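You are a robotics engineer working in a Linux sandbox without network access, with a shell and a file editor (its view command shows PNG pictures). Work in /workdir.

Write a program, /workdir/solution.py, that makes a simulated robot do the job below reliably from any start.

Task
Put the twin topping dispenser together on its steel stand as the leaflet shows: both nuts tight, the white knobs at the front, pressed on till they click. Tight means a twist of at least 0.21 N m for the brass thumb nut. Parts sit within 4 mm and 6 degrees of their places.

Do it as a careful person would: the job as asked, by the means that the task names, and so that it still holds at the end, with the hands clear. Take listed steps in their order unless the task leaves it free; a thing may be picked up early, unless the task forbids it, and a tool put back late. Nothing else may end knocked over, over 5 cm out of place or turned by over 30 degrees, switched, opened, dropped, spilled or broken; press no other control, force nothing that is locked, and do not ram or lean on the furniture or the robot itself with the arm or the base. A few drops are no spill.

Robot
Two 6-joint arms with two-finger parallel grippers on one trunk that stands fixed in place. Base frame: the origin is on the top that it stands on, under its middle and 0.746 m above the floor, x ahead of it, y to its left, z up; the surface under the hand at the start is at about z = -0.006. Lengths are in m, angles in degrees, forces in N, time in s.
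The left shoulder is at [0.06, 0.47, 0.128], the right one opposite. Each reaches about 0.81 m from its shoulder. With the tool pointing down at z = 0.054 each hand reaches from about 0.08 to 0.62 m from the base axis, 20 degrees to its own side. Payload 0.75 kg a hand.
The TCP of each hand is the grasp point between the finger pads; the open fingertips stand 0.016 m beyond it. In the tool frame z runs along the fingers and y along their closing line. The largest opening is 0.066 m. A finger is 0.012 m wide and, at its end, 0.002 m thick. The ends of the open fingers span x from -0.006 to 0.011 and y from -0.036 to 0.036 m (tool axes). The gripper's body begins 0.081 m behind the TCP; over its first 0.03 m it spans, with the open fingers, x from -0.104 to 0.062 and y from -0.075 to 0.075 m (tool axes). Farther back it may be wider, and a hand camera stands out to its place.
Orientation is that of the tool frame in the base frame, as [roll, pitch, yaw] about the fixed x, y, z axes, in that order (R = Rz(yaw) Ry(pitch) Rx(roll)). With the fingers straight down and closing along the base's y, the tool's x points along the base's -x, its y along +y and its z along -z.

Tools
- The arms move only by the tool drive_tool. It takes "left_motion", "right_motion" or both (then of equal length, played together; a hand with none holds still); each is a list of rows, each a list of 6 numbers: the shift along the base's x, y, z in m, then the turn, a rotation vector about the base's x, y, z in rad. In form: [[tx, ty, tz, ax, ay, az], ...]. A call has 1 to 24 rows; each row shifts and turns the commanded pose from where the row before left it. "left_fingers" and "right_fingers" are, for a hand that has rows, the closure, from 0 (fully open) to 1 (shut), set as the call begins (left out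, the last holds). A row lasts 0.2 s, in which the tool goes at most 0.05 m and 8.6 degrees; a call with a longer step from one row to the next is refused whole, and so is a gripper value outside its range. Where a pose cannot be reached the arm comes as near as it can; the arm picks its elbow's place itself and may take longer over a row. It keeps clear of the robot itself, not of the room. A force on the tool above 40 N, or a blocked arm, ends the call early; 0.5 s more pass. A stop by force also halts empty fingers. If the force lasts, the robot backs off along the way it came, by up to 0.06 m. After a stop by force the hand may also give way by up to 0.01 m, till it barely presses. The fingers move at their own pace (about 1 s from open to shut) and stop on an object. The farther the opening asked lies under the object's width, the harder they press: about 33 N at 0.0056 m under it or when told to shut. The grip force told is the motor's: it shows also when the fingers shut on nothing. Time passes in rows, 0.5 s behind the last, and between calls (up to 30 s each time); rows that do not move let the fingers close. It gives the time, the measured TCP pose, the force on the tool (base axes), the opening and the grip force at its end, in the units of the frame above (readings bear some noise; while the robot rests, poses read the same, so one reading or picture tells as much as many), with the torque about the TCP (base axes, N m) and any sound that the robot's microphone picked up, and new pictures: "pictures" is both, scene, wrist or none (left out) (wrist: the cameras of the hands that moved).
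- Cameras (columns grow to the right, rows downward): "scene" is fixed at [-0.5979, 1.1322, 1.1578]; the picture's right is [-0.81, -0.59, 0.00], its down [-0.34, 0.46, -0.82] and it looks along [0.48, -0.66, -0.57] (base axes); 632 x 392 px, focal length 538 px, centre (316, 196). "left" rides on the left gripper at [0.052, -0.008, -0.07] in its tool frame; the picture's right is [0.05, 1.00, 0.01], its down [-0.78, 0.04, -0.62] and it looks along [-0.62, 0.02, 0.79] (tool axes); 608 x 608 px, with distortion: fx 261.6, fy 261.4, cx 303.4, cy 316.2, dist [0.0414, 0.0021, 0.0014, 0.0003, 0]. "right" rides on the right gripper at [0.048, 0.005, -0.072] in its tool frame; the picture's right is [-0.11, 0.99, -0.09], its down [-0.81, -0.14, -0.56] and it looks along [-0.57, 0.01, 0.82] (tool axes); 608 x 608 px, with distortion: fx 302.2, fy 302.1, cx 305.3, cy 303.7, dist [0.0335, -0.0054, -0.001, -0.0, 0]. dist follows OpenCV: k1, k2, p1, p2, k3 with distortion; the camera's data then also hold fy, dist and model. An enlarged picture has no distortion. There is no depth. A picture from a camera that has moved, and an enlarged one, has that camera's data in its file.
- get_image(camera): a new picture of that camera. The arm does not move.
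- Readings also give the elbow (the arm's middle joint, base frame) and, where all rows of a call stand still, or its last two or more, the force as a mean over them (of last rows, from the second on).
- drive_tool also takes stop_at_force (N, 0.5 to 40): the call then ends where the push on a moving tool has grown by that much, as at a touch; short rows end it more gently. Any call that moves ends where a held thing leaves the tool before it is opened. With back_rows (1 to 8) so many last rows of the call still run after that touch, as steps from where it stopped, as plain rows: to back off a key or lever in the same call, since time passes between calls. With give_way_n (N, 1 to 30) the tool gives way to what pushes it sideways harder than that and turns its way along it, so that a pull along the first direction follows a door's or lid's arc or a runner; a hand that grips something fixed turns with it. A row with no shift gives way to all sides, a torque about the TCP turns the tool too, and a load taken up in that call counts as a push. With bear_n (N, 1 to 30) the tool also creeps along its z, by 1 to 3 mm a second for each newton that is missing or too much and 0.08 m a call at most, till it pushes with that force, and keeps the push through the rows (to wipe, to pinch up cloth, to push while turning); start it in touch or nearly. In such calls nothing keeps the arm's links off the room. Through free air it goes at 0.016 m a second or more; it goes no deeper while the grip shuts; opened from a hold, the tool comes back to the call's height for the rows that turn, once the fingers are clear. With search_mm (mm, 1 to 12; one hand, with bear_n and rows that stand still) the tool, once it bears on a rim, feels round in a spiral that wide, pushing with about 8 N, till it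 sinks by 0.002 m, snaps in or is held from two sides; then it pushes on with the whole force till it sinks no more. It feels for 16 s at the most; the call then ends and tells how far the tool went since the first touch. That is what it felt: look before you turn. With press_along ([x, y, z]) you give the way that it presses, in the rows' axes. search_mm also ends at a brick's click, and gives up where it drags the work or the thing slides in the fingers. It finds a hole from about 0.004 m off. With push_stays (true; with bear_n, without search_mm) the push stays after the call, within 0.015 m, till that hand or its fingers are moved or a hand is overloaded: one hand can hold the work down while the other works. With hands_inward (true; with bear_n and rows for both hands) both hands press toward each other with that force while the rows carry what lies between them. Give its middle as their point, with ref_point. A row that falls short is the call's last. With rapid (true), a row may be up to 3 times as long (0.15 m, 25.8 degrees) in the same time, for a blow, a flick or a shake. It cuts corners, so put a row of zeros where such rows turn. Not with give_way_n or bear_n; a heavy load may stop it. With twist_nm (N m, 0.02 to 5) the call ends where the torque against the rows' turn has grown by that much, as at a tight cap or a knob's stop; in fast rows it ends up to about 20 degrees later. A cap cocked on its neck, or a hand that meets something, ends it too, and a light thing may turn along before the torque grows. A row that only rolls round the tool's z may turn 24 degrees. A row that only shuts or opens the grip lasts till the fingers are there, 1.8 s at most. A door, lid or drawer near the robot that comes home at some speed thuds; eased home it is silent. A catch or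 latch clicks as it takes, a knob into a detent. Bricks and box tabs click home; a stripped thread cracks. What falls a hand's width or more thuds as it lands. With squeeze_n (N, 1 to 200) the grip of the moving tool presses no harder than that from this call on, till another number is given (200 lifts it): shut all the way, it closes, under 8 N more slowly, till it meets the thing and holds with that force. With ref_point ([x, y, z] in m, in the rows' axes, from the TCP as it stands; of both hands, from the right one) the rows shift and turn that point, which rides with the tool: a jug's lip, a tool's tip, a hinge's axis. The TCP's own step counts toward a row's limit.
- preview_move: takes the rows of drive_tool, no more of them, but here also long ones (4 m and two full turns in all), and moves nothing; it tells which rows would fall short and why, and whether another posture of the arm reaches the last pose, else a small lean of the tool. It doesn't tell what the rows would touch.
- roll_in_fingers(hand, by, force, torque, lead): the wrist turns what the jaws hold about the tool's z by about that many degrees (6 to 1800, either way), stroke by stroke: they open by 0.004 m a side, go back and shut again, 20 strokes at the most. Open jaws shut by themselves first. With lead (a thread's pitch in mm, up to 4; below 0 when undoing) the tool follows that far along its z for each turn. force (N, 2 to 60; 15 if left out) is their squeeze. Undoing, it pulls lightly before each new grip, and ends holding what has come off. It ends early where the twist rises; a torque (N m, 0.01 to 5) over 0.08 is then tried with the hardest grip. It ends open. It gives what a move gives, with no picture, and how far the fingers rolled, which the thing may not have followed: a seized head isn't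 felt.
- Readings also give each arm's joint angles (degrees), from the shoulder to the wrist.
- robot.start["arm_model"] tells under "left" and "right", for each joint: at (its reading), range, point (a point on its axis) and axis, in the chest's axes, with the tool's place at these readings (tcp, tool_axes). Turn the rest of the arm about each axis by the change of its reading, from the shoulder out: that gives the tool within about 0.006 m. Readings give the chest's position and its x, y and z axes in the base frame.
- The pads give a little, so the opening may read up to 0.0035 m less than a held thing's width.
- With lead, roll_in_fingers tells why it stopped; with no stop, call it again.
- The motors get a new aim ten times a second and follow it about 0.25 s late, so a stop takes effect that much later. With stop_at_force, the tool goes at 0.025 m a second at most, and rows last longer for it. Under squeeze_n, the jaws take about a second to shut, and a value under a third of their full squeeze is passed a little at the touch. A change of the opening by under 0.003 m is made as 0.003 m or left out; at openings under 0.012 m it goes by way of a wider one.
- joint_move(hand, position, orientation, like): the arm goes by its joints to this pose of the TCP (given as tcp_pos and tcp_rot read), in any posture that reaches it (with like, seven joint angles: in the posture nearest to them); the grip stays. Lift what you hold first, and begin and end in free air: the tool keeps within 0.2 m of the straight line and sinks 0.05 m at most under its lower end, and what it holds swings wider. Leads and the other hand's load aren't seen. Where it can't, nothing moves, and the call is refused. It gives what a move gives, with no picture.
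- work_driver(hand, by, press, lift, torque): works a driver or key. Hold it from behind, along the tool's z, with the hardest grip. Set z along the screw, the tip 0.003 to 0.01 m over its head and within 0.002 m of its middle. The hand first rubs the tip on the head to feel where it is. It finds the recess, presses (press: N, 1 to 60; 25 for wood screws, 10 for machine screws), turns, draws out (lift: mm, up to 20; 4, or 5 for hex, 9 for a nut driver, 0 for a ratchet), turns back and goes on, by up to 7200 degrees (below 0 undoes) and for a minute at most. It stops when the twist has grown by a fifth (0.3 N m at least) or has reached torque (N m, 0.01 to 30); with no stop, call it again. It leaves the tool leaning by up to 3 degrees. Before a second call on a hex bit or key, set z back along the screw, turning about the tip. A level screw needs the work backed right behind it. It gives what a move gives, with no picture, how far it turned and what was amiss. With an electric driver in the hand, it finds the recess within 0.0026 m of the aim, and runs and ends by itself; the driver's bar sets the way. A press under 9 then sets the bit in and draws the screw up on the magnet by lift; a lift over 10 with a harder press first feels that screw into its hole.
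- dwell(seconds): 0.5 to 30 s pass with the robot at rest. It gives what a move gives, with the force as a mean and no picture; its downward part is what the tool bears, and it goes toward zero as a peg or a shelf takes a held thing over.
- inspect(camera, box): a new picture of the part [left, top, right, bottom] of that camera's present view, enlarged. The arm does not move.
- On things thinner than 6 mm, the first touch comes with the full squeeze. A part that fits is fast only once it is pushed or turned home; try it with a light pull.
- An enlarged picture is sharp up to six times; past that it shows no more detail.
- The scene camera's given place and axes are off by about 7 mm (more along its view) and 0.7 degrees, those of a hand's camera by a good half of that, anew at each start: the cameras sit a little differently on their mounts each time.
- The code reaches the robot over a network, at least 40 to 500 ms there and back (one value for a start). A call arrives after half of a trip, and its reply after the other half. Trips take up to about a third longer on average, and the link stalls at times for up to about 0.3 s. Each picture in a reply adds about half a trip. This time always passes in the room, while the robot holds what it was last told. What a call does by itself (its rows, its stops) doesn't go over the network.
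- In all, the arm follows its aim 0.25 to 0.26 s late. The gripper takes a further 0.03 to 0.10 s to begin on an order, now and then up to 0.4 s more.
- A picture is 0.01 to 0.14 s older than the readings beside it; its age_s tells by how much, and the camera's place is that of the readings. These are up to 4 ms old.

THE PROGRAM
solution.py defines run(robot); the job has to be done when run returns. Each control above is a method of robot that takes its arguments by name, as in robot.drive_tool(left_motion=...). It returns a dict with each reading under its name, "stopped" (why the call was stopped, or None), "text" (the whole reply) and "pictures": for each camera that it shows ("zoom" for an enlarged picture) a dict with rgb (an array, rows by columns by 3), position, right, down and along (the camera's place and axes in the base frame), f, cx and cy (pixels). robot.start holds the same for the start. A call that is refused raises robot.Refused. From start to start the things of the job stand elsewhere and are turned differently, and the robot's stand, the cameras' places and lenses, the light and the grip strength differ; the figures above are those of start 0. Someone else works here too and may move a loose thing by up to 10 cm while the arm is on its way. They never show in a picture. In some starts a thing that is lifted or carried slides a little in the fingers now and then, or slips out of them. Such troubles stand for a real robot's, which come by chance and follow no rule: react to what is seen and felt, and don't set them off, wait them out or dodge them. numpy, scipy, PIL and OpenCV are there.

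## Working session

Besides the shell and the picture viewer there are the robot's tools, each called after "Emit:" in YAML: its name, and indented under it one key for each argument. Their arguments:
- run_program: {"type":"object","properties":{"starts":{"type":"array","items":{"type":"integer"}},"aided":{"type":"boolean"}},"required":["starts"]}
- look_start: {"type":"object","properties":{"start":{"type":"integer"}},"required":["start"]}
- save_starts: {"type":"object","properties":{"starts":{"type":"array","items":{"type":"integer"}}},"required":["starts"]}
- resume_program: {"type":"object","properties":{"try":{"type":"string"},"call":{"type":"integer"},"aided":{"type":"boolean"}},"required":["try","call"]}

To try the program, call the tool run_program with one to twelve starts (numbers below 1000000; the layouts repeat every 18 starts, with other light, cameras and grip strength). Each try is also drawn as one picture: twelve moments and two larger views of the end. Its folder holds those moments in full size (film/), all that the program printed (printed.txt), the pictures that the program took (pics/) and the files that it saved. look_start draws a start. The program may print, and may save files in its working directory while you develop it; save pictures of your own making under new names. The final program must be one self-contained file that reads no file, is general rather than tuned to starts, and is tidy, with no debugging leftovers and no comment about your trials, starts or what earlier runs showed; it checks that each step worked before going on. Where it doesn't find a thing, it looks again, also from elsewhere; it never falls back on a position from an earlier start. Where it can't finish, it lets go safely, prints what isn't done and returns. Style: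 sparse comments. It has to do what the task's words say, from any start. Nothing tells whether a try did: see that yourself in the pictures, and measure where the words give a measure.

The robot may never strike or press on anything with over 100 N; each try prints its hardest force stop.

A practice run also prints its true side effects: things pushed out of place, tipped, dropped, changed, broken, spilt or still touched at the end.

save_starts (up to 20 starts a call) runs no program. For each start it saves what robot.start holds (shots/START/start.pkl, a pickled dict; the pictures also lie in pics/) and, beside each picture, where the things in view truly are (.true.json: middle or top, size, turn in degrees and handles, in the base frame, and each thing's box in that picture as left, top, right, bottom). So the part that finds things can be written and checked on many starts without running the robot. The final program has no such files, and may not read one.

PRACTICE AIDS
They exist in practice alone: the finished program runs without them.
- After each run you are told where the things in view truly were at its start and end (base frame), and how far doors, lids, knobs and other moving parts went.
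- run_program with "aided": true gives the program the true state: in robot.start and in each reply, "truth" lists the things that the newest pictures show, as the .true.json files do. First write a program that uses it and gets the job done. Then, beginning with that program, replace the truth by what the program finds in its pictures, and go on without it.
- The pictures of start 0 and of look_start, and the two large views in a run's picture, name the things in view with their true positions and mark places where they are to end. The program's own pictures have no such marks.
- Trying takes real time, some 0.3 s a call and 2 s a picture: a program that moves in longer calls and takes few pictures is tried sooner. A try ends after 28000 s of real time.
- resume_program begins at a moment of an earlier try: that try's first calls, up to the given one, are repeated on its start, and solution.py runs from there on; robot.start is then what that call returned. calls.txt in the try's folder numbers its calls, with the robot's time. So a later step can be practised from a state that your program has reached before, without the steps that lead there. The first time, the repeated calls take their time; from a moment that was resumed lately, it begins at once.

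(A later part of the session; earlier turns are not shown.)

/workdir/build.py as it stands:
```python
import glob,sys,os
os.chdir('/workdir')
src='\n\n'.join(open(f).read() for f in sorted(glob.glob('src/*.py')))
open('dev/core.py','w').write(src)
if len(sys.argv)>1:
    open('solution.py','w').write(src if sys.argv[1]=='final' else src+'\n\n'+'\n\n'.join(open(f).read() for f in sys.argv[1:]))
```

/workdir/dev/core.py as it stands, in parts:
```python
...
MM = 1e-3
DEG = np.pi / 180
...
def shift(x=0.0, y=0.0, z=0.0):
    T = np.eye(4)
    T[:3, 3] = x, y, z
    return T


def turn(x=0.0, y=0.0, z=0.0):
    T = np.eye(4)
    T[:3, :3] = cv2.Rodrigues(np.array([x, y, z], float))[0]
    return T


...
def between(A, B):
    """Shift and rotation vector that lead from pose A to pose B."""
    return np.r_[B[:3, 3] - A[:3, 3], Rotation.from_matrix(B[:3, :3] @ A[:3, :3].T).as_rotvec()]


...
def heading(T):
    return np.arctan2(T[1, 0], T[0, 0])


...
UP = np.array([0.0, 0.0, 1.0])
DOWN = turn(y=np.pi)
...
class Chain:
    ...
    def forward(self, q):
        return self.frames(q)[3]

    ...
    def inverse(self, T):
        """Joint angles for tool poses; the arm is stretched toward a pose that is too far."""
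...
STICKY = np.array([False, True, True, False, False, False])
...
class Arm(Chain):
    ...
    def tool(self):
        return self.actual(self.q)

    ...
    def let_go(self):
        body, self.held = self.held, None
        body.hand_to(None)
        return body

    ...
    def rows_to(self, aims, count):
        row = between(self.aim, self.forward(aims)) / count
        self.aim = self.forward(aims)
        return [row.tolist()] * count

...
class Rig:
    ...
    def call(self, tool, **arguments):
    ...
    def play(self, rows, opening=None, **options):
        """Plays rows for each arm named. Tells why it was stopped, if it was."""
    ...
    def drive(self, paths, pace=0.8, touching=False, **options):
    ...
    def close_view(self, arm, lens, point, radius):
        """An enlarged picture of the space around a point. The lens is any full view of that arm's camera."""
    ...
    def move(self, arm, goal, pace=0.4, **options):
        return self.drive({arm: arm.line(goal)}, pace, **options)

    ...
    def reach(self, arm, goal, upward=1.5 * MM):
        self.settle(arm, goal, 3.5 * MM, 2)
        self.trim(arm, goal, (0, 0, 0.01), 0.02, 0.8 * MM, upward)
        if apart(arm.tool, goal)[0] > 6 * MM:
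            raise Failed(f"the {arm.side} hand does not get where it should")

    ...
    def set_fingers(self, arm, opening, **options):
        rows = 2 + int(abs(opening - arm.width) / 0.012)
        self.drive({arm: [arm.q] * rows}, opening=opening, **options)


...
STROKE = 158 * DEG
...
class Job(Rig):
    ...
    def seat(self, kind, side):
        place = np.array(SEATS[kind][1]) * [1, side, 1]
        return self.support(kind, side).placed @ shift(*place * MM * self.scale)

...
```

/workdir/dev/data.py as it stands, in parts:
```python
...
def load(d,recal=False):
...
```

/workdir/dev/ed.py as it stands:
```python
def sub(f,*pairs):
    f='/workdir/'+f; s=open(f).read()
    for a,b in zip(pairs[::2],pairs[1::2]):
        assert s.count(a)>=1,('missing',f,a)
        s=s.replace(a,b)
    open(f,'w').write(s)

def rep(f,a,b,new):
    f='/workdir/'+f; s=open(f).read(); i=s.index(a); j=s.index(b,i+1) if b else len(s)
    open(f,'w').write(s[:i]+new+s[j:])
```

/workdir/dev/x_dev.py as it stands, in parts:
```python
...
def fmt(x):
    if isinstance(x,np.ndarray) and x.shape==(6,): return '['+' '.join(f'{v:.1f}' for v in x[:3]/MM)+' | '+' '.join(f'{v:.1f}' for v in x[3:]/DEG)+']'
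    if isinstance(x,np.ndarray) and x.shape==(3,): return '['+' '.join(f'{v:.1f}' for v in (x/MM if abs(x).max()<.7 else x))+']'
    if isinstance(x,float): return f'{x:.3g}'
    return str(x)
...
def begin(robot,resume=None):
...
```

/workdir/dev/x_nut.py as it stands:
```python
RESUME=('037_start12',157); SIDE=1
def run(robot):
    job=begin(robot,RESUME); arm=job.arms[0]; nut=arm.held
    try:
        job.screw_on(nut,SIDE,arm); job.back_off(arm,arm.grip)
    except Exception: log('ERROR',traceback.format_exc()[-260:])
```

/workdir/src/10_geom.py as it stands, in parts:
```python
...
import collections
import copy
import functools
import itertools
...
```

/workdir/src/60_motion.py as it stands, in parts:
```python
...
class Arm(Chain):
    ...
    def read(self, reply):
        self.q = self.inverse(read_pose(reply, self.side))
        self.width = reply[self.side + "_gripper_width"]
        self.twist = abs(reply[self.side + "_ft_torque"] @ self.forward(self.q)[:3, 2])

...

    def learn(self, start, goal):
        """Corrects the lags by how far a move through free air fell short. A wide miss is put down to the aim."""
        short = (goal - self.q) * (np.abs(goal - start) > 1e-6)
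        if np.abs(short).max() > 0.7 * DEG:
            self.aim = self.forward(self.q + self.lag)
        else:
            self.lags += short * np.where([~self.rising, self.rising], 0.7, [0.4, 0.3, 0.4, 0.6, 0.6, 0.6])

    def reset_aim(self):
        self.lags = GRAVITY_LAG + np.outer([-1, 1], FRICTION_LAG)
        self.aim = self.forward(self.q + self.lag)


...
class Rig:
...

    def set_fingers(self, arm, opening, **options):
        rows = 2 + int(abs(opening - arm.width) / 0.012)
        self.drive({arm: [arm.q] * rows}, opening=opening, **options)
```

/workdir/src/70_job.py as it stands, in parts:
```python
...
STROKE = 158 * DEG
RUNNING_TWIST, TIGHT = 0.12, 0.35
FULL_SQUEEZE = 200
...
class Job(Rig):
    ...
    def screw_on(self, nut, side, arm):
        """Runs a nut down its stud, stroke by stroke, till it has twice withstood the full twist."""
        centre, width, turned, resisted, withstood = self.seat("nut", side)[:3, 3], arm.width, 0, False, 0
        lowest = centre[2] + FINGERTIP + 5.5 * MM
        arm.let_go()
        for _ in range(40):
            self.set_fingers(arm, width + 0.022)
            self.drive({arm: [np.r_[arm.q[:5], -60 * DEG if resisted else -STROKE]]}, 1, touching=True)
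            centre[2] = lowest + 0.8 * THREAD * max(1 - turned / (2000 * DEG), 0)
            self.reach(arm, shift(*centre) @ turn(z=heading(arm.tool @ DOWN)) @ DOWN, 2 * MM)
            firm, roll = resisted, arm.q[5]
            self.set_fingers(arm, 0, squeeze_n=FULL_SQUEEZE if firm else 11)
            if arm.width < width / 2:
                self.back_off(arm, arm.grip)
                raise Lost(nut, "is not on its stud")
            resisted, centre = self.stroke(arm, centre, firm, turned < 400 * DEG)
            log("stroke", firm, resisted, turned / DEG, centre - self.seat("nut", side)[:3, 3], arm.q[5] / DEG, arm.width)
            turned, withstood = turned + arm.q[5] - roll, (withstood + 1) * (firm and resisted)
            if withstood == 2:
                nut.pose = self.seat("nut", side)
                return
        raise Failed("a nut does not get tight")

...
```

```bash
cd /workdir && grep -v trim runs/056_start12/log.txt | cut -c1-150
```

```text
162   piece [382.6 90.2 133.0] -1.3 0 -158 0.0275 0.00538
163   piece [382.8 90.0 133.0] 1.32 -0.0696 -105 0.0269 0.014
164   piece [382.8 90.2 133.1] 1.1 0.0994 -52.9 0.0269 0.0347
165   piece [382.9 90.2 134.9] -6.48 2.32 -0.702 0.0259 0.0308
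165 stroke False False 0 [0.5 0.2 29.7] -0.702 0.0259
173   piece [382.6 90.1 132.9] 0.122 0 -159 0.0269 0.0271
174   piece [382.5 90.2 132.7] 0.0662 -0.175 -107 0.0269 0.0347
175   piece [382.4 90.5 132.7] -0.0556 -0.104 -54.4 0.0269 0.0409
176   piece [382.4 90.4 133.5] -2.81 0.786 -2.24 0.0269 0.057
177   > drive_tool stopped in row 7 (left hand): the held thing left the tool; the commanded pose is now the measured one
177   piece [383.8 90.3 132.7] -18.4 0.867 49.4 0 0.00754
177 stroke False False 156 [1.4 0.2 27.4] 49.4 0
187   piece [382.6 89.9 132.2] -1.31 0 -159 0.0269 0.0204
188   piece [382.2 90.1 131.8] -0.721 -0.363 -106 0.0269 0.00725
189   piece [382.2 90.4 131.4] -0.545 -0.764 -54 0.0269 0.0331
190   piece [382.3 90.5 131.6] -3.6 -0.502 -1.61 0.027 0.0294
190 stroke False False 365 [-0.1 0.4 26.3] -1.61 0.027
197   piece [382.5 90.5 134.0] -0.436 0 -159 0.0269 0.0295
198   piece [382.7 90.4 134.4] -0.551 0.432 -106 0.0269 0.0621
199   piece [382.8 90.2 136.8] -1.01 2.8 -53.9 0.0269 0.0234
200   > drive_tool stopped in row 6 (left hand): the held thing left the tool; the commanded pose is now the measured one
200   piece [383.7 90.8 142.9] -7.17 9.32 -10.4 0.0082 0.0103
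200 stroke False False 522 [1.3 0.7 37.6] -10.4 0.0082
207   piece [382.6 90.3 132.2] 0.122 0 -159 0.0274 0.00827
208   piece [382.6 90.3 132.1] 0.252 -0.0654 -107 0.0269 0.014
209   piece [382.5 90.8 133.4] -0.971 1.29 -54.8 0.0269 0.0363
210   piece [382.1 90.2 135.8] -6.58 3.99 -2.29 0.0258 0.0484
210 stroke False False 670 [-0.3 0.1 30.5] -2.29 0.0258
216   piece [381.6 90.0 129.2] -0.0253 0 -158 0.027 0.037
217   piece [381.1 90.3 129.1] -0.331 -0.069 -106 0.027 0.00195
218   piece [381.1 91.2 130.6] -2.13 1.49 -53.1 0.0269 0.0325
219   piece [380.9 91.0 131.8] -9.11 3.13 -0.774 0.0238 0.00169
219 stroke False False 828 [-1.5 0.9 26.5] -0.774 0.0238
228   piece [380.8 91.0 128.3] 1.37 0 -159 0.0277 0.000374
229   piece [380.7 91.0 128.1] 2.77 -0.242 -106 0.0277 0.0118
230   piece [380.7 91.5 129.0] 3.69 0.517 -53.6 0.027 0.0771
230 stroke False False 985 [-1.7 1.4 23.7] -53.6 0.027
234   piece [379.5 91.0 129.7] 0.587 0 -159 0.0277 0.00827
235   piece [379.3 91.1 129.8] 3.05 0.146 -106 0.027 0.00288
235 stroke False False 1.09e+03 [-3.1 1.0 24.6] -106 0.027
240   piece [379.5 91.2 131.2] -0.941 0 -157 0.027 0.0138
241   piece [379.7 91.0 132.2] -1.1 1.06 -105 0.027 0.00639
242   piece [379.9 91.7 135.4] -3.46 4.54 -51.4 0.027 0.0322
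242 stroke False False 1.14e+03 [-2.5 1.6 30.1] -51.4 0.027
250   piece [379.4 91.5 130.2] -0.963 0 -158 0.0277 0.000123
251   piece [379.5 91.4 130.1] -0.619 -0.0854 -106 0.0277 0.0497
252   piece [379.7 91.8 133.9] -3.02 3.92 -52.3 0.0269 0.0182
252 stroke False False 1.25e+03 [-2.7 1.7 28.6] -52.3 0.0269
257   piece [379.1 91.6 129.6] -0.103 0 -159 0.0277 0.00458
258   piece [379.3 91.5 129.4] 0.289 -0.186 -105 0.0277 0.0222
259   piece [379.3 92.5 131.5] 1.43 1.91 -52 0.027 0.0516
260   piece [378.7 91.7 133.6] -8.7 4.81 0.907 0.0243 0.0127
260 stroke False False 1.36e+03 [-3.7 1.6 28.3] 0.907 0.0243
269   piece [377.9 91.4 128.8] 0.132 0 -159 0.0275 0.00838
270   piece [377.4 91.6 129.0] 0.208 0.226 -106 0.0277 0.046
271   piece [377.4 92.2 130.2] 0.0898 1.35 -53 0.0275 0.0305
272   piece [378.3 92.8 131.8] -9.43 3.86 -0.118 0.0222 0.000818
272 stroke False False 1.51e+03 [-4.1 2.7 26.5] -0.118 0.0222
278   piece [377.6 92.5 127.8] -0.896 0 -160 0.0275 0.0107
279   piece [378.0 92.3 127.7] -0.313 -0.0976 -106 0.0275 0.0154
280   piece [378.0 92.9 129.2] 0.809 1.32 -53 0.027 0.0654
281   piece [378.1 92.7 132.2] -7.29 4.98 -0.258 0.025 0.00172
281 stroke False False 1.67e+03 [-4.3 2.6 26.9] -0.258 0.025
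286   piece [376.8 92.1 128.4] -0.437 0 -160 0.0275 0.0214
287   piece [376.6 92.2 128.2] -0.397 -0.171 -107 0.0275 0.0705
288   piece [376.7 92.5 129.7] -0.338 1.26 -54.4 0.0277 0.000558
289   piece [377.5 93.1 132.2] -9.46 4.68 -1.67 0.0216 0.0484
289 stroke False False 1.83e+03 [-4.9 3.0 26.9] -1.67 0.0216
293   piece [376.6 92.7 126.7] -1.63 0 -160 0.0269 0.0241
294   piece [376.9 92.6 126.5] -1.3 -0.195 -107 0.0269 0.0261
295   piece [376.9 92.7 127.3] -1.81 0.736 -53.7 0.0269 0.0454
296   piece [377.4 92.8 130.5] -10.3 4.79 -0.764 0.0218 0.0223
296 stroke False False 1.99e+03 [-5.0 2.7 25.2] -0.764 0.0218
303   piece [376.1 92.3 129.1] -1.71 0 -160 0.0274 0.0267
304   piece [375.8 92.5 129.1] -2.68 0.04 -107 0.0269 0.0241
305   piece [375.9 92.8 131.6] -4.01 2.7 -53.5 0.0269 0.00901
305 stroke False False 2.15e+03 [-6.5 2.7 26.3] -53.5 0.0269
309   piece [376.0 92.8 128.0] -0.446 0 -159 0.0277 0.0361
310   piece [376.0 92.8 128.2] 0.123 0.22 -106 0.0278 0.00649
311   piece [376.1 93.0 131.1] 1.39 2.98 -52.3 0.027 0.0287
312   piece [377.1 93.7 133.2] -9.17 6.01 0.476 0.0218 0.00372
312 stroke False False 2.26e+03 [-5.4 3.6 27.9] 0.476 0.0218
318   piece [375.7 93.1 126.3] -0.227 0 -160 0.0277 0.02
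319   piece [376.1 92.9 126.7] 1.18 0.386 -107 0.0274 0.0689
320   piece [376.2 93.2 129.8] 1.74 3.39 -53.9 0.0269 0.0443
321   piece [376.8 93.4 133.0] -10.6 7.82 -1.02 0.0203 0.019
321 stroke False False 2.42e+03 [-5.6 3.3 27.7] -1.02 0.0203
326   piece [375.4 92.8 127.4] 0.264 0 -160 0.0275 0.00338
327   piece [375.2 93.0 130.2] 0.344 2.8 -107 0.0269 0.0488
328   piece [375.3 93.2 131.4] -0.484 4.03 -54.5 0.027 0.00836
329   piece [376.1 93.6 133.7] -12.1 7.57 -2.11 0.0182 0.0115
329 stroke False False 2.58e+03 [-6.3 3.6 28.4] -2.11 0.0182
335   piece [374.7 93.1 126.7] -0.499 0 -160 0.0269 0.0133
336   piece [374.7 93.0 126.7] -0.336 0.0352 -108 0.0269 0.069
337   piece [374.7 93.8 128.2] -1.96 1.6 -55 0.0269 0.011
338   > drive_tool stopped in row 7 (left hand): the held thing left the tool; the commanded pose is now the measured one
338   piece [373.1 91.5 130.9] -16.1 6.44 -2.58 0 0.0271
338 stroke False False 2.73e+03 [-9.3 1.4 25.6] -2.58 0
347   piece [373.5 91.7 127.8] -0.071 0 -155 0.0274 0.0393
348   piece [372.4 92.4 127.6] -1.03 -0.289 -103 0.0274 0.0413
349   piece [372.4 93.3 127.0] -1.69 -0.886 -50.7 0.0272 0.0486
350   piece [372.8 93.6 126.7] -1.24 -1.11 1.79 0.027 0.0542
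351   piece [373.1 93.5 126.6] -0.645 -1.26 54.4 0.0269 0.0286
352   piece [373.1 93.5 126.8] -5.09 -0.916 107 0.0266 0.0746
352 stroke False False 2.89e+03 [-9.3 3.4 21.5] 107 0.0266
359   piece [372.9 93.4 126.6] -0.00921 0 -158 0.0269 0.00265
360   > drive_tool stopped in row 3 (left hand): the torque grew by the amount asked; the commanded pose is now the measured one
360   piece [373.0 93.5 126.7] 0.578 0.0976 -153 0.027 0.0423
360 stroke False True 3.15e+03 [-9.4 3.4 21.4] -153 0.027
363   piece [373.1 93.4 126.5] -1.1 0 -60.9 0.0264 0.0604
364   piece [373.1 93.6 126.5] -4 0.0267 -41.5 0.0262 0.168
364 stroke True False 3.16e+03 [-9.3 3.5 21.2] -41.5 0.0262
371   piece [373.0 93.5 126.1] 0.42 0 -159 0.0275 0.00812
372   > drive_tool stopped in row 4 (left hand): the torque grew by the amount asked; the commanded pose is now the measured one
372   piece [373.1 93.5 126.2] -1.52 0.0394 -141 0.0274 0.0346
372 stroke False True 3.18e+03 [-9.3 3.4 20.9] -141 0.0274
376   piece [373.1 93.6 125.3] -0.677 0 -60.5 0.0264 0.0123
377   > drive_tool stopped in row 4 (left hand): the torque grew by the amount asked; the commanded pose is now the measured one
377   piece [373.2 93.3 125.2] -1.18 -0.0975 -53.9 0.0266 0.0456
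377 stroke True True 3.19e+03 [-9.2 3.2 19.9] -53.9 0.0266
380   piece [373.2 93.5 125.0] -0.995 0 -60.1 0.0264 0.032
381   piece [373.2 93.6 124.7] -3.79 -0.36 -40.5 0.0262 0.169
381 stroke True False 3.2e+03 [-9.2 3.5 19.4] -40.5 0.0262
385   piece [373.1 93.6 125.1] 0.263 0 -158 0.0275 0.0486
386   piece [373.2 93.5 125.0] -3.4 -0.15 -106 0.027 0.016
386 stroke False False 3.22e+03 [-9.2 3.4 19.7] -106 0.027
390   piece [373.1 93.4 126.0] -1.41 0 -158 0.0275 0.0108
391   > drive_tool stopped in row 4 (left hand): the torque grew by the amount asked; the commanded pose is now the measured one
391   piece [373.3 93.4 126.5] -1.33 0.493 -140 0.0274 0.0712
391 stroke False True 3.27e+03 [-9.1 3.4 21.2] -140 0.0274
397   piece [373.2 93.6 125.6] -1.06 0 -60.4 0.0264 0.0366
398   piece [373.2 93.4 125.5] -3.99 -0.147 -41.2 0.0262 0.228
398 stroke True False 3.29e+03 [-9.2 3.3 20.2] -41.2 0.0262
404   piece [373.3 93.5 124.7] -1.01 0 -158 0.0275 0.0391
405   > drive_tool stopped in row 3 (left hand): the torque grew by the amount asked; the commanded pose is now the measured one
405   piece [373.4 93.5 124.7] -0.45 0.00694 -143 0.0272 0.0232
405 stroke False True 3.31e+03 [-9.1 3.4 19.5] -143 0.0272
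412   piece [373.4 93.3 124.0] -0.645 0 -60.6 0.0264 0.0137
413   > drive_tool stopped in row 5 (left hand): the torque grew by the amount asked; the commanded pose is now the measured one
413   piece [373.4 93.3 123.9] -1.23 -0.112 -52.6 0.0266 0.0244
413 stroke True True 3.32e+03 [-9.0 3.2 18.6] -52.6 0.0266
420   piece [373.4 93.4 127.2] 0.822 0 -60.1 0.0266 0.00349
421   > drive_tool stopped in row 4 (left hand): the torque grew by the amount asked; the commanded pose is now the measured one
421   piece [373.4 93.5 127.2] 0.208 -0.0285 -53.5 0.0266 0.0193
421 stroke True True 3.33e+03 [-9.0 3.4 21.9] -53.5 0.0266
```

```bash
cd /workdir && grep -c joint_move runs/*/calls.txt | grep -v ":0"; cat > dev/x_sync.py <<'E'
RESUME=('037_start12',157); SIDE=1
def run(robot):
    job=begin(robot,RESUME); arm=job.arms[0]; nut=arm.let_go()
    job.set_fingers(arm,arm.width+.022)
    job.move(arm,shift(z=.03)@arm.tool,.1)
    def sweep(tag):
        T=arm.tool; out=[]
        for a in (-79,-79,79,79,79,79,-79,-79):
            aims=arm.inverse(arm.aim); aims[5]+=a*DEG
            job.play({arm:arm.rows_to(aims,10)}); out.append(fmt(between(T,arm.tool)[:3]))
        print(tag,*out)
    def sync():
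        q=arm.q; t=job.reply['time']
        r=job.call('joint_move',hand=arm.side,position=arm.aim[:3,3].tolist(),orientation=Rotation.from_matrix(arm.aim[:3,:3]).as_euler('xyz',degrees=True).tolist(),like=job.reply[arm.side+'_joint angles'])
        print('sync moved',(arm.q-q)/DEG,fmt(between(arm.forward(q),arm.forward(arm.q))),'lag',(arm.inverse(arm.aim)-arm.q)/DEG,r['time']-t,r['text'][:200])
    print(TAP.preview_move(left_motion=[[0,0,0.001,0,0,0]])['text'][:600])
    print(TAP.preview_move(left_motion=[[0,0,1.5,0,0,0]])['text'][:600])
    sweep('before'); sync(); sweep('after'); sync(); sweep('again')
E
python3 build.py dev/x_dev.py dev/x_sync.py
```

```text
(no output)
```

Emit:
resume_program:
  try: "037_start12"
  call: 157

```text
start 12: the program ran to its end; ended at 356 s after 30 calls; force stops 0; side effects: the hand isn't clear of topping nut0; picture: runs/057_start12/film.png
truly, at the start (base frame, m): spill dish middle [0.254, -0.467, 0.008], turned -11.0 degrees; dispenser bridge middle [0.229, 0.038, 0.014], turned -91.0 degrees; topping chute middle [0.521, 0.173, 0.024], turned -36.0 degrees; paddle wheel middle [0.487, 0.305, 0.018], turned -65.0 degrees; topping hopper middle [0.409, 0.455, 0.058], turned 23.0 degrees; hopper lid middle [0.591, 0.297, 0.012], turned -19.0 degrees; topping chute middle [0.405, 0.172, 0.024], turned -87.0 degrees; paddle wheel middle [0.438, -0.388, 0.018], turned -97.0 degrees; topping hopper middle [0.408, -0.242, 0.058], turned -3.0 degrees; hopper lid middle [0.228, -0.279, 0.012], turned 128.0 degrees; brass thumb nut middle [0.336, 0.273, 0.006], turned 115.0 degrees; paddle knob middle [0.266, 0.394, 0.02], turned 60.0 degrees; brass thumb nut middle [0.334, -0.249, 0.006], turned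 -82.0 degrees; paddle knob middle [0.228, 0.327, 0.02], turned -32.0 degrees; dispenser stand middle [0.376, -0.027, 0.058], turned -96.0 degrees; bridge rest middle [0.239, 0.055, 0.005], turned -115.0 degrees
truly, at the end (base frame, m): spill dish middle [0.376, -0.026, 0.021], turned 84.0 degrees; dispenser bridge middle [0.375, -0.028, 0.101], turned -96.0 degrees; topping chute middle [0.521, 0.173, 0.024], turned -36.0 degrees; paddle wheel middle [0.487, 0.305, 0.018], turned -65.0 degrees; topping hopper middle [0.409, 0.455, 0.058], turned 23.0 degrees; hopper lid middle [0.591, 0.297, 0.012], turned -19.0 degrees; topping chute middle [0.405, 0.172, 0.024], turned -87.0 degrees; paddle wheel middle [0.438, -0.388, 0.018], turned -97.0 degrees; topping hopper middle [0.408, -0.242, 0.058], turned -3.0 degrees; hopper lid middle [0.228, -0.279, 0.012], turned 128.0 degrees; brass thumb nut middle [0.387, 0.09, 0.12], turned 114.0 degrees; paddle knob middle [0.266, 0.394, 0.02], turned 60.0 degrees; brass thumb nut middle [0.334, -0.249, 0.006], turned -82.0 degrees; paddle knob middle [0.228, 0.327, 0.02], turned -32.0 degrees; dispenser stand middle [0.376, -0.027, 0.058], turned -95.0 degrees; bridge rest middle [0.239, 0.055, 0.005], turned -115.0 degrees
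every row is in reach
left hand would fall short: row 1 (row 1: joint 5 at its end (1 is at the shoulder); short by 1.41 m and 0.0 degrees; no clear posture reaches the last pose from here)
before [0.1 0.1 4.7] [-0.8 -0.7 5.1] [1.5 -2.0 3.8] [-0.2 -1.4 -1.4] [-0.9 -0.8 1.8] [-0.6 -1.5 2.9] [-0.5 -1.9 0.4] [-0.6 -1.3 -0.1]
sync moved [ 0.01  0.05 -0.09 -0.01 -0.07 -0.29] [0.4 -0.4 -0.0 | -0.1 -0.1 0.3] lag [-0.06 -1.14 -0.11  0.1  -0.11 -0.17] 0.8000000000000114 time: 313.3
left_tcp_pos: [0.3834, 0.086, 0.1585]
left_tcp_rot: [-178.3, -2.5, 131.9]
left_force: [6.2, -6.8, 2.1]
left_ft_torque: [0.14, 0.12, 0.0]
left_gripper_width: 0.0486
left_grasp_force: 0.0
le
after [-0.2 0.4 -0.9] [-0.3 0.8 -2.8] [-0.4 0.8 -3.0] [-0.6 0.9 -3.2] [-0.5 0.8 -0.5] [-0.6 0.7 -0.2] [-0.2 0.9 -1.9] [-0.4 1.3 -0.7]
sync moved [ 0.01  0.03 -0.07 -0.   -0.17 -0.19] [0.6 -0.6 0.0 | -0.1 -0.1 0.2] lag [-0.05 -1.12 -0.27 -0.09 -0.07 -0.08] 0.8000000000000114 time: 335.1
left_tcp_pos: [0.3836, 0.0867, 0.1578]
left_tcp_rot: [-178.5, -2.6, 132.0]
left_force: [5.7, -6.5, 3.4]
left_ft_torque: [0.18, 0.03, 0.0]
left_gripper_width: 0.0486
left_grasp_force: 0.0
l
again [-0.5 0.3 0.0] [-0.7 0.4 -1.8] [-0.4 -0.1 -2.2] [-0.1 -0.2 -0.1] [-0.4 -0.0 1.3] [0.2 -0.6 0.9] [-0.8 0.5 0.3] [-0.2 0.3 -0.7]
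```

```bash
cd /workdir && cat > dev/x_sync.py <<'E'
RESUME=('037_start12',157); SIDE=1
def run(robot):
    job=begin(robot,RESUME); arm,w=job.arms; nut=arm.let_go(); width=arm.width
    centre=job.seat('nut',SIDE)[:3,3]; ims=[]
    for k in range(2):
        job.set_fingers(arm,width+.022)
        job.drive({arm:[np.r_[arm.q[:5],-STROKE]]},1,touching=True)
        job.reach(arm,shift(*centre+UP*.027)@turn(z=heading(arm.tool@DOWN))@DOWN,2*MM)
        job.set_fingers(arm,0,squeeze_n=11); q=arm.q; T=arm.tool; aims=arm.at_ease
        print('tilt',fmt(T[:3,2]*[1,1,0]),'lags',arm.lags/DEG)
        for i in range(7):
            if k: aims=np.where(STICKY,aims,arm.at_ease)
            aims[5]+=22*DEG
            job.play({arm:arm.rows_to(aims,3)}); r=job.reply
            print((arm.q-q)/DEG,(aims-arm.q)/DEG,fmt(between(T,arm.tool)[:3]),r['left_force'],r['left_ft_torque'],arm.width)
            if i%2==0: ims.append(job.close_view(w,job.lenses[w],centre+UP*.015,.04).rgb[::-1,::-1,::-1])
    cv2.imwrite('seq.jpg',np.vstack([np.hstack([cv2.resize(i,(450,450)) for i in ims[a:a+4]]) for a in (0,4)]))
E
python3 build.py dev/x_dev.py dev/x_sync.py
```

```text
(no output)
```

Emit:
resume_program:
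  try: "037_start12"
  call: 157

```text
start 12: the program ran to its end; ended at 334 s after 31 calls; force stops 0; side effects: the hand isn't clear of topping nut0; picture: runs/058_start12/film.png
truly, at the start (base frame, m): spill dish middle [0.254, -0.467, 0.008], turned -11.0 degrees; dispenser bridge middle [0.229, 0.038, 0.014], turned -91.0 degrees; topping chute middle [0.521, 0.173, 0.024], turned -36.0 degrees; paddle wheel middle [0.487, 0.305, 0.018], turned -65.0 degrees; topping hopper middle [0.409, 0.455, 0.058], turned 23.0 degrees; hopper lid middle [0.591, 0.297, 0.012], turned -19.0 degrees; topping chute middle [0.405, 0.172, 0.024], turned -87.0 degrees; paddle wheel middle [0.438, -0.388, 0.018], turned -97.0 degrees; topping hopper middle [0.408, -0.242, 0.058], turned -3.0 degrees; hopper lid middle [0.228, -0.279, 0.012], turned 128.0 degrees; brass thumb nut middle [0.336, 0.273, 0.006], turned 115.0 degrees; paddle knob middle [0.266, 0.394, 0.02], turned 60.0 degrees; brass thumb nut middle [0.334, -0.249, 0.006], turned -82.0 degrees; paddle knob middle [0.228, 0.327, 0.02], turned -32.0 degrees; dispenser stand middle [0.376, -0.027, 0.058], turned -96.0 degrees; bridge rest middle [0.239, 0.055, 0.005], turned -115.0 degrees
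truly, at the end (base frame, m): spill dish middle [0.373, -0.023, 0.021], turned 86.0 degrees; dispenser bridge middle [0.372, -0.025, 0.101], turned -94.0 degrees; topping chute middle [0.521, 0.173, 0.024], turned -36.0 degrees; paddle wheel middle [0.487, 0.305, 0.018], turned -65.0 degrees; topping hopper middle [0.409, 0.455, 0.058], turned 23.0 degrees; hopper lid middle [0.591, 0.297, 0.012], turned -19.0 degrees; topping chute middle [0.405, 0.172, 0.024], turned -87.0 degrees; paddle wheel middle [0.438, -0.388, 0.018], turned -97.0 degrees; topping hopper middle [0.408, -0.242, 0.058], turned -3.0 degrees; hopper lid middle [0.228, -0.279, 0.012], turned 128.0 degrees; brass thumb nut middle [0.38, 0.093, 0.12], turned -154.0 degrees; paddle knob middle [0.266, 0.394, 0.02], turned 60.0 degrees; brass thumb nut middle [0.334, -0.249, 0.006], turned -82.0 degrees; paddle knob middle [0.228, 0.327, 0.02], turned -32.0 degrees; dispenser stand middle [0.373, -0.024, 0.058], turned -94.0 degrees; bridge rest middle [0.239, 0.055, 0.005], turned -115.0 degrees
tilt [-1.5 -3.0 -0.0] lags [[-0.14 -1.45 -0.16 -0.02 -0.38  0.12]
 [ 0.12 -0.62  0.5   0.06 -0.17  0.18]]
[ 0.27  0.05 -0.09 -0.58  0.22 22.42] [-0.27 -1.09  0.25  0.6  -0.5  -0.27] [-0.0 0.5 0.0] [0.7, 1.0, -0.3] [-0.19, -0.08, 0.01] 0.0274
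[ 0.35 -0.   -0.29 -0.54  0.55 44.26] [-0.36 -1.03  0.46  0.56 -0.83 -0.11] [0.4 1.3 1.5] [-1.5, 2.4, 0.5] [0.13, 0.05, -0.02] 0.027
[ 0.35  0.18 -0.97 -0.57  1.3  65.92] [-0.36 -1.21  1.14  0.59 -1.58  0.23] [0.4 1.2 3.6] [-5.9, 7.8, -9.9] [-0.16, -0.16, 0.1] 0.027
[ 0.36  0.24 -1.12 -0.6   1.37 88.01] [-0.37 -1.28  1.28  0.62 -1.64  0.14] [0.6 0.9 3.8] [-3.7, 5.3, -9.1] [-0.16, -0.18, 0.06] 0.0269
[  0.38   0.4   -1.37  -0.76   1.53 109.83] [-0.39 -1.43  1.54  0.78 -1.8   0.32] [0.6 0.3 3.7] [-1.0, 1.7, -4.7] [-0.01, -0.09, -0.01] 0.0269
[  0.19   0.52  -1.75  -0.39   2.08 131.52] [-0.2  -1.56  1.92  0.42 -2.35  0.63] [0.0 0.4 4.6] [-3.8, 5.0, -5.9] [-0.25, -0.09, 0.07] 0.0269
[  0.05   0.69  -2.06  -0.09   2.5  153.46] [-0.06 -1.72  2.22  0.11 -2.77  0.69] [-0.2 0.5 4.8] [-5.2, 6.7, -7.0] [-0.24, -0.09, 0.07] 0.0269
tilt [-7.8 0.2 -0.0] lags [[-0.14 -1.27 -0.16 -0.02 -0.22  0.12]
 [ 0.12 -0.54  0.5   0.06  0.01  0.18]]
[ 0.24  0.08 -0.12 -0.33  0.15 21.57] [-0.25 -0.98  0.29  0.36 -0.25  0.58] [0.7 0.6 -0.0] [5.3, -4.3, -0.1] [0.15, -0.07, 0.06] 0.027
[ 0.66  0.02 -0.69 -0.84  0.82 43.29] [-0.43 -0.92  0.86  0.53 -0.77  0.42] [2.0 1.9 3.5] [-1.8, 2.3, -4.8] [-0.02, -0.04, 0.06] 0.027
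[ 0.95 -0.03 -0.79 -1.62  1.32 64.9 ] [-0.3  -0.87  0.96  0.8  -0.6   0.54] [1.0 2.7 4.5] [-2.2, 1.2, -8.1] [-0.1, -0.21, 0.1] 0.027
[ 1.18  0.05 -1.16 -2.57  2.28 86.61] [-0.24 -0.95  1.33  0.97 -1.07  0.44] [-1.2 3.3 5.9] [-1.7, 1.3, -7.5] [-0.2, -0.25, 0.1] 0.027
[  1.22   0.25  -1.64  -3.42   3.2  108.17] [-0.05 -1.16  1.81  0.87 -1.03  0.59] [-4.0 2.5 6.9] [2.8, -5.1, -2.4] [-0.21, -0.18, 0.1] 0.027
[  0.83   0.33  -1.8   -4.28   5.96 130.27] [ 0.38 -1.23  1.97  0.88 -2.86  0.05] [-14.7 5.1 7.9] [-5.8, 3.5, 0.9] [0.07, 0.07, 0.04] 0.0221
[  1.03   0.52  -2.25  -4.63   8.83 152.43] [-0.2  -1.42  2.42  0.37 -2.97 -0.01] [-19.8 11.4 9.6] [-1.0, 2.0, -1.5] [-0.07, -0.17, 0.05] 0.0
```

View /workdir/runs/058_start12/seq.jpg

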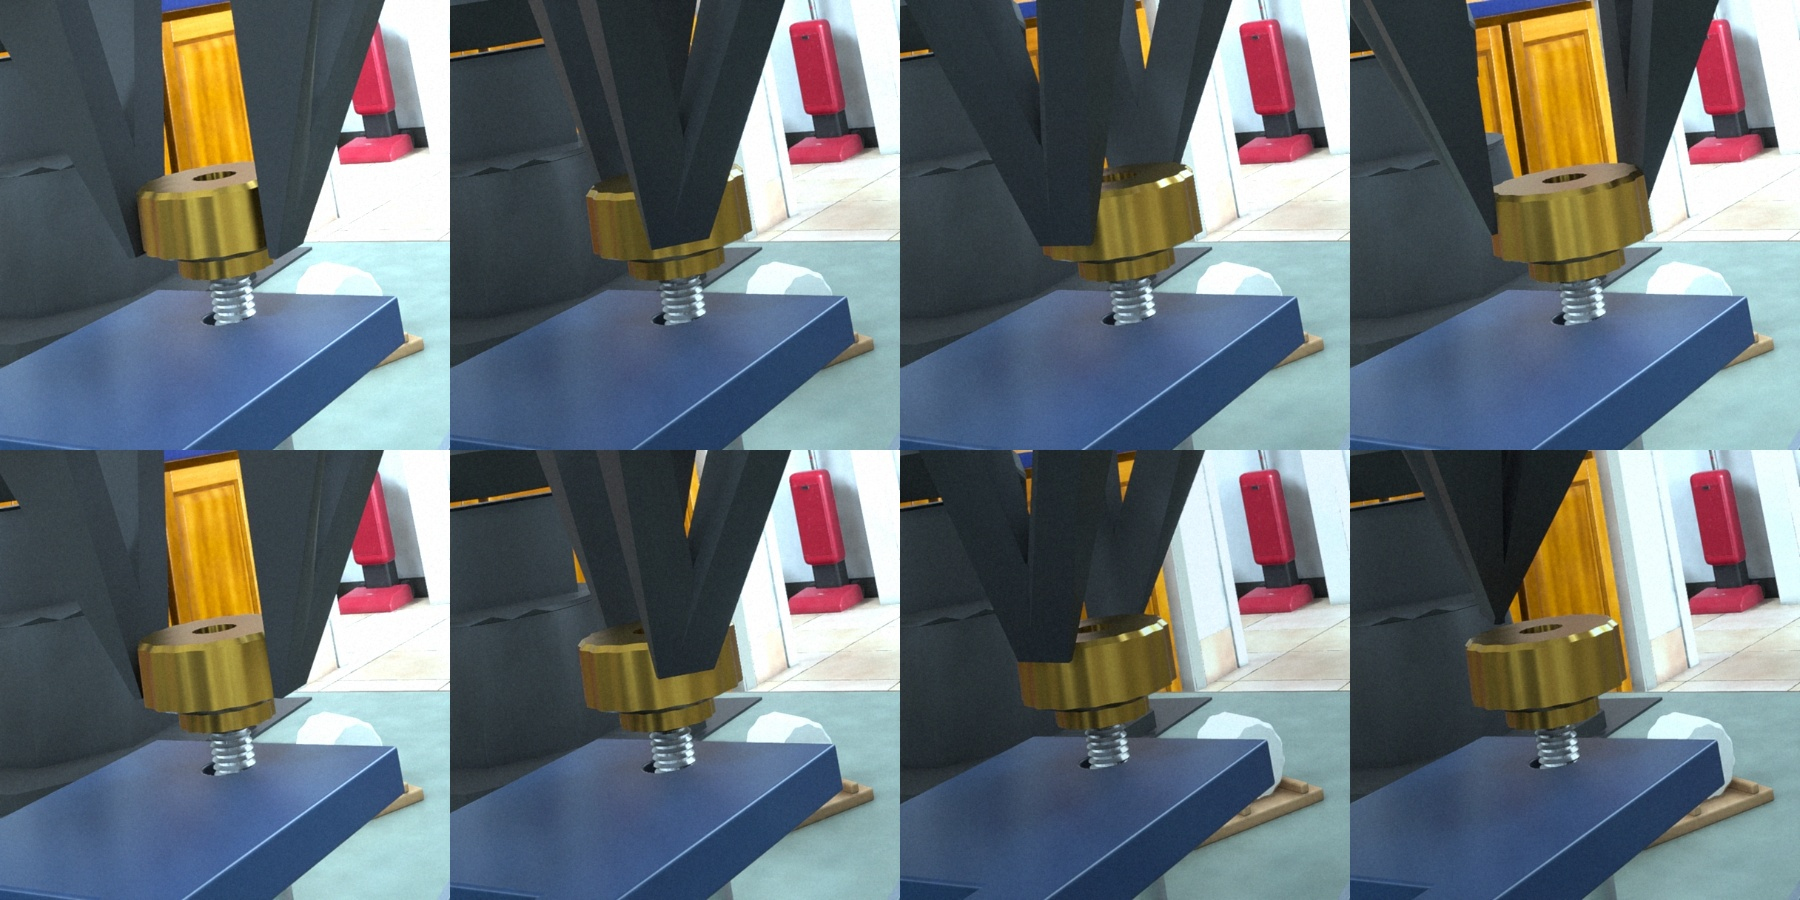

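```bash
cd /workdir
python3 - <<'E'
import pickle,glob
for d in sorted(glob.glob('/workdir/runs/03[37]_*')):
    F=[]
    for f in sorted(glob.glob(d+'/v*held.pkl'))[:6]:
        s=pickle.load(open(f,'rb'))[0]; r=s['reply']; F.append((max(r['left_grasp_force'],r['right_grasp_force']),'LR'[r['right_grasp_force']>r['left_grasp_force']]))
    print(d[-12:],s['scale'],F)
E
grep -h "stroke.*True" runs/03[37]_*/log.txt | cut -c1-70 | head -60
```

```text
s/033_start0 1.0728 [(32.8, 'R'), (33.0, 'R'), (32.9, 'L'), (33.1, 'R'), (33.2, 'R'), (33.0, 'R')]
s/033_start1 1.0052 [(31.1, 'R'), (30.9, 'L'), (31.1, 'L'), (30.9, 'R'), (31.1, 'L'), (31.0, 'R')]
s/033_start4 1.011 [(22.7, 'R'), (22.5, 'R'), (22.5, 'L'), (22.9, 'L'), (22.8, 'L'), (23.0, 'R')]
s/033_start5 0.9709 [(32.4, 'R'), (33.1, 'R'), (32.3, 'R'), (33.0, 'L'), (32.9, 'L'), (32.9, 'R')]
s/033_start7 0.9945 [(25.8, 'R'), (25.9, 'R'), (25.9, 'R'), (25.8, 'L'), (25.3, 'R'), (25.7, 'R')]
s/033_start8 0.9844 [(33.0, 'R'), (32.6, 'R'), (32.7, 'R'), (32.9, 'R'), (33.1, 'L'), (33.2, 'R')]
/037_start10 1.0117 [(33.3, 'R'), (32.5, 'R'), (33.0, 'L'), (32.9, 'R'), (33.0, 'L'), (33.1, 'R')]
/037_start11 1.0648 [(23.4, 'R'), (23.5, 'L'), (23.9, 'R'), (24.2, 'L'), (24.2, 'R'), (23.6, 'L')]
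/037_start12 0.9367 [(29.7, 'R'), (29.6, 'R'), (29.8, 'L')]
s/037_start4 1.0107 [(23.2, 'R'), (23.1, 'R'), (23.0, 'L'), (23.3, 'L'), (23.3, 'L'), (23.0, 'R')]
s/037_start8 0.9828 [(33.1, 'R'), (33.0, 'R'), (33.4, 'L'), (33.0, 'R'), (32.8, 'L'), (32.7, 'R')]
s/037_start9 1.0106 [(30.8, 'R'), (30.7, 'R'), (30.4, 'R'), (30.9, 'R'), (30.6, 'L'), (30.7, 'L')]
164 stroke 8 True [1.5 -0.1 23.0] -37.7 0.0306
166 stroke 9 True [1.5 0.1 23.1] -36.7 0.0306
246 stroke 8 True [-0.1 -1.1 22.0] -47.8 0.0309
249 stroke 9 True [-0.0 -0.5 22.0] -52.2 0.0306
181 stroke 8 True [-0.1 -0.2 21.3] -49.1 0.0287
183 stroke 9 True [-0.1 -0.2 21.3] -49 0.0287
265 stroke 8 True [0.2 0.2 23.5] -36.3 0.0287
268 stroke 9 True [0.1 0.2 18.6] -35.7 0.0287
199 stroke 8 True [1.7 0.1 22.9] -46.8 0.029
204 stroke 9 True [-0.0 -0.4 22.4] -45.6 0.0287
286 stroke 8 True [-0.4 -0.1 21.0] -38.1 0.0287
288 stroke 9 True [-0.3 -0.7 19.8] -36.1 0.029
221 stroke 7 True [0.4 0.1 20.6] -34.3 0.0275
223 stroke 8 True [0.8 0.7 20.4] -58.3 0.028
315 stroke 7 True [-0.1 -1.5 21.6] -35 0.0275
318 stroke 8 True [-0.1 -0.5 21.3] -34.5 0.0275
174 stroke 9 True [-0.3 0.5 22.4] -30.5 0.0283
180 stroke 10 True [-1.1 -6.5 22.2] -39.7 0.027
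257 stroke 9 True [-0.5 0.2 17.4] -28.3 0.0283
263 stroke 10 True [-0.8 -0.3 23.0] -58.9 0.0283
270 stroke 2 True [-2.1 5.1 20.9] 13.4 0.0272
315 stroke 9 True [-0.5 0.6 22.2] -38.1 0.0277
317 stroke 10 True [-1.4 1.0 21.2] -36.8 0.0279
379 stroke 8 True [-0.2 -0.3 22.9] -43.8 0.0279
381 stroke 9 True [-0.3 0.2 22.5] -44 0.0277
245 stroke 8 True [-1.1 0.3 17.8] -42.6 0.0288
249 stroke 9 True [0.2 0.1 19.5] -44 0.0288
326 stroke 8 True [-0.0 -0.6 22.4] -52.8 0.0286
330 stroke 9 True [-0.2 -0.1 22.4] -51.5 0.0288
192 stroke 7 True [-0.5 -1.9 22.0] -35 0.0304
198 stroke 8 True [-0.5 -0.1 22.0] -36.2 0.0304
258 stroke 7 True [-2.4 0.4 23.3] -31.2 0.0308
262 stroke 8 True [1.1 -0.0 23.2] -37.8 0.0304
214 stroke 8 True [-0.5 0.1 20.4] -42.7 0.0287
216 stroke 9 True [-0.4 -0.3 20.4] -41.3 0.029
279 stroke 8 True [-0.0 -0.6 21.8] -48.3 0.0287
281 stroke 9 True [-1.0 -0.7 21.7] -46.1 0.0287
263 stroke 8 True [-5.8 4.2 22.7] -23.3 0.0264
271 stroke 9 True [-2.3 1.2 20.5] -38 0.0277
356 stroke 8 True [-1.1 -0.2 19.7] -46.2 0.0277
359 stroke 9 True [-1.1 0.1 20.4] -45 0.0277
213 stroke 5 True [-0.1 0.6 20.2] 15.3 0.0286
239 stroke 11 True [-0.8 0.5 19.9] -53.8 0.0288
245 stroke 12 True [-0.1 0.4 19.6] -56 0.0288
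319 stroke 10 True [-0.1 0.4 23.1] -35.3 0.0288
321 stroke 11 True [-0.1 -0.1 23.2] -33.6 0.0288
```

```bash
cd /workdir && python3 - <<'E'
exec(open('/workdir/dev/ed.py').read())
rep('src/60_motion.py','    def learn','    def reset_aim','''    def learn(self, start, goal):
        """Corrects the lags by how far a move through free air fell short."""
        short = (goal - self.q) * (np.abs(goal - start) > 1e-6)
        if np.abs(short).max() > 0.7 * DEG:
            self.lags += self.inverse(self.aim) - self.q - self.lag
        else:
            self.lags += short * np.where([~self.rising, self.rising], 0.7, [0.4, 0.3, 0.4, 0.6, 0.6, 0.6])

''')
sub('src/60_motion.py','''    def set_fingers''','''    def anchor(self, arm):
        """Gives the robot the hand's aim outright. A roll stays on its axis only if that is known exactly."""
        arm.reset_aim()
        with contextlib.suppress(self.robot.Refused):
            self.call("joint_move", hand=arm.side, position=arm.aim[:3, 3].tolist(), like=self.reply[arm.side + "_joint angles"],
                      orientation=Rotation.from_matrix(arm.aim[:3, :3]).as_euler("xyz", degrees=True).tolist())

    def set_fingers''')
sub('src/10_geom.py','import copy\n','import contextlib\nimport copy\n')
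sub('src/70_job.py','''            self.set_fingers(arm, width + 0.022)
''','''            self.set_fingers(arm, width + 0.022)
            self.anchor(arm)
''','0.12, 0.35','0.12, 0.32')
E
python3 build.py dev/x_dev.py dev/x_nut.py
```

```text
(no output)
```

Emit:
resume_program:
  try: "037_start12"
  call: 157

```text
start 12: the program ran to its end; ended at 621 s after 153 calls; force stops 0; side effects: none; picture: runs/059_start12/film.png
truly, at the start (base frame, m): spill dish middle [0.254, -0.467, 0.008], turned -11.0 degrees; dispenser bridge middle [0.229, 0.038, 0.014], turned -91.0 degrees; topping chute middle [0.521, 0.173, 0.024], turned -36.0 degrees; paddle wheel middle [0.487, 0.305, 0.018], turned -65.0 degrees; topping hopper middle [0.409, 0.455, 0.058], turned 23.0 degrees; hopper lid middle [0.591, 0.297, 0.012], turned -19.0 degrees; topping chute middle [0.405, 0.172, 0.024], turned -87.0 degrees; paddle wheel middle [0.438, -0.388, 0.018], turned -97.0 degrees; topping hopper middle [0.408, -0.242, 0.058], turned -3.0 degrees; hopper lid middle [0.228, -0.279, 0.012], turned 128.0 degrees; brass thumb nut middle [0.336, 0.273, 0.006], turned 115.0 degrees; paddle knob middle [0.266, 0.394, 0.02], turned 60.0 degrees; brass thumb nut middle [0.334, -0.249, 0.006], turned -82.0 degrees; paddle knob middle [0.228, 0.327, 0.02], turned -32.0 degrees; dispenser stand middle [0.376, -0.027, 0.058], turned -96.0 degrees; bridge rest middle [0.239, 0.055, 0.005], turned -115.0 degrees
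truly, at the end (base frame, m): spill dish middle [0.377, -0.026, 0.021], turned 84.0 degrees; dispenser bridge middle [0.375, -0.028, 0.101], turned -96.0 degrees; topping chute middle [0.521, 0.173, 0.024], turned -36.0 degrees; paddle wheel middle [0.487, 0.305, 0.018], turned -65.0 degrees; topping hopper middle [0.409, 0.455, 0.058], turned 23.0 degrees; hopper lid middle [0.591, 0.297, 0.012], turned -19.0 degrees; topping chute middle [0.405, 0.172, 0.024], turned -87.0 degrees; paddle wheel middle [0.438, -0.388, 0.018], turned -97.0 degrees; topping hopper middle [0.408, -0.242, 0.058], turned -3.0 degrees; hopper lid middle [0.228, -0.279, 0.012], turned 128.0 degrees; brass thumb nut middle [0.388, 0.09, 0.112], turned 173.0 degrees; paddle knob middle [0.266, 0.394, 0.02], turned 60.0 degrees; brass thumb nut middle [0.334, -0.249, 0.006], turned -82.0 degrees; paddle knob middle [0.228, 0.327, 0.02], turned -32.0 degrees; dispenser stand middle [0.376, -0.027, 0.058], turned -96.0 degrees; bridge rest middle [0.239, 0.055, 0.005], turned -115.0 degrees
```

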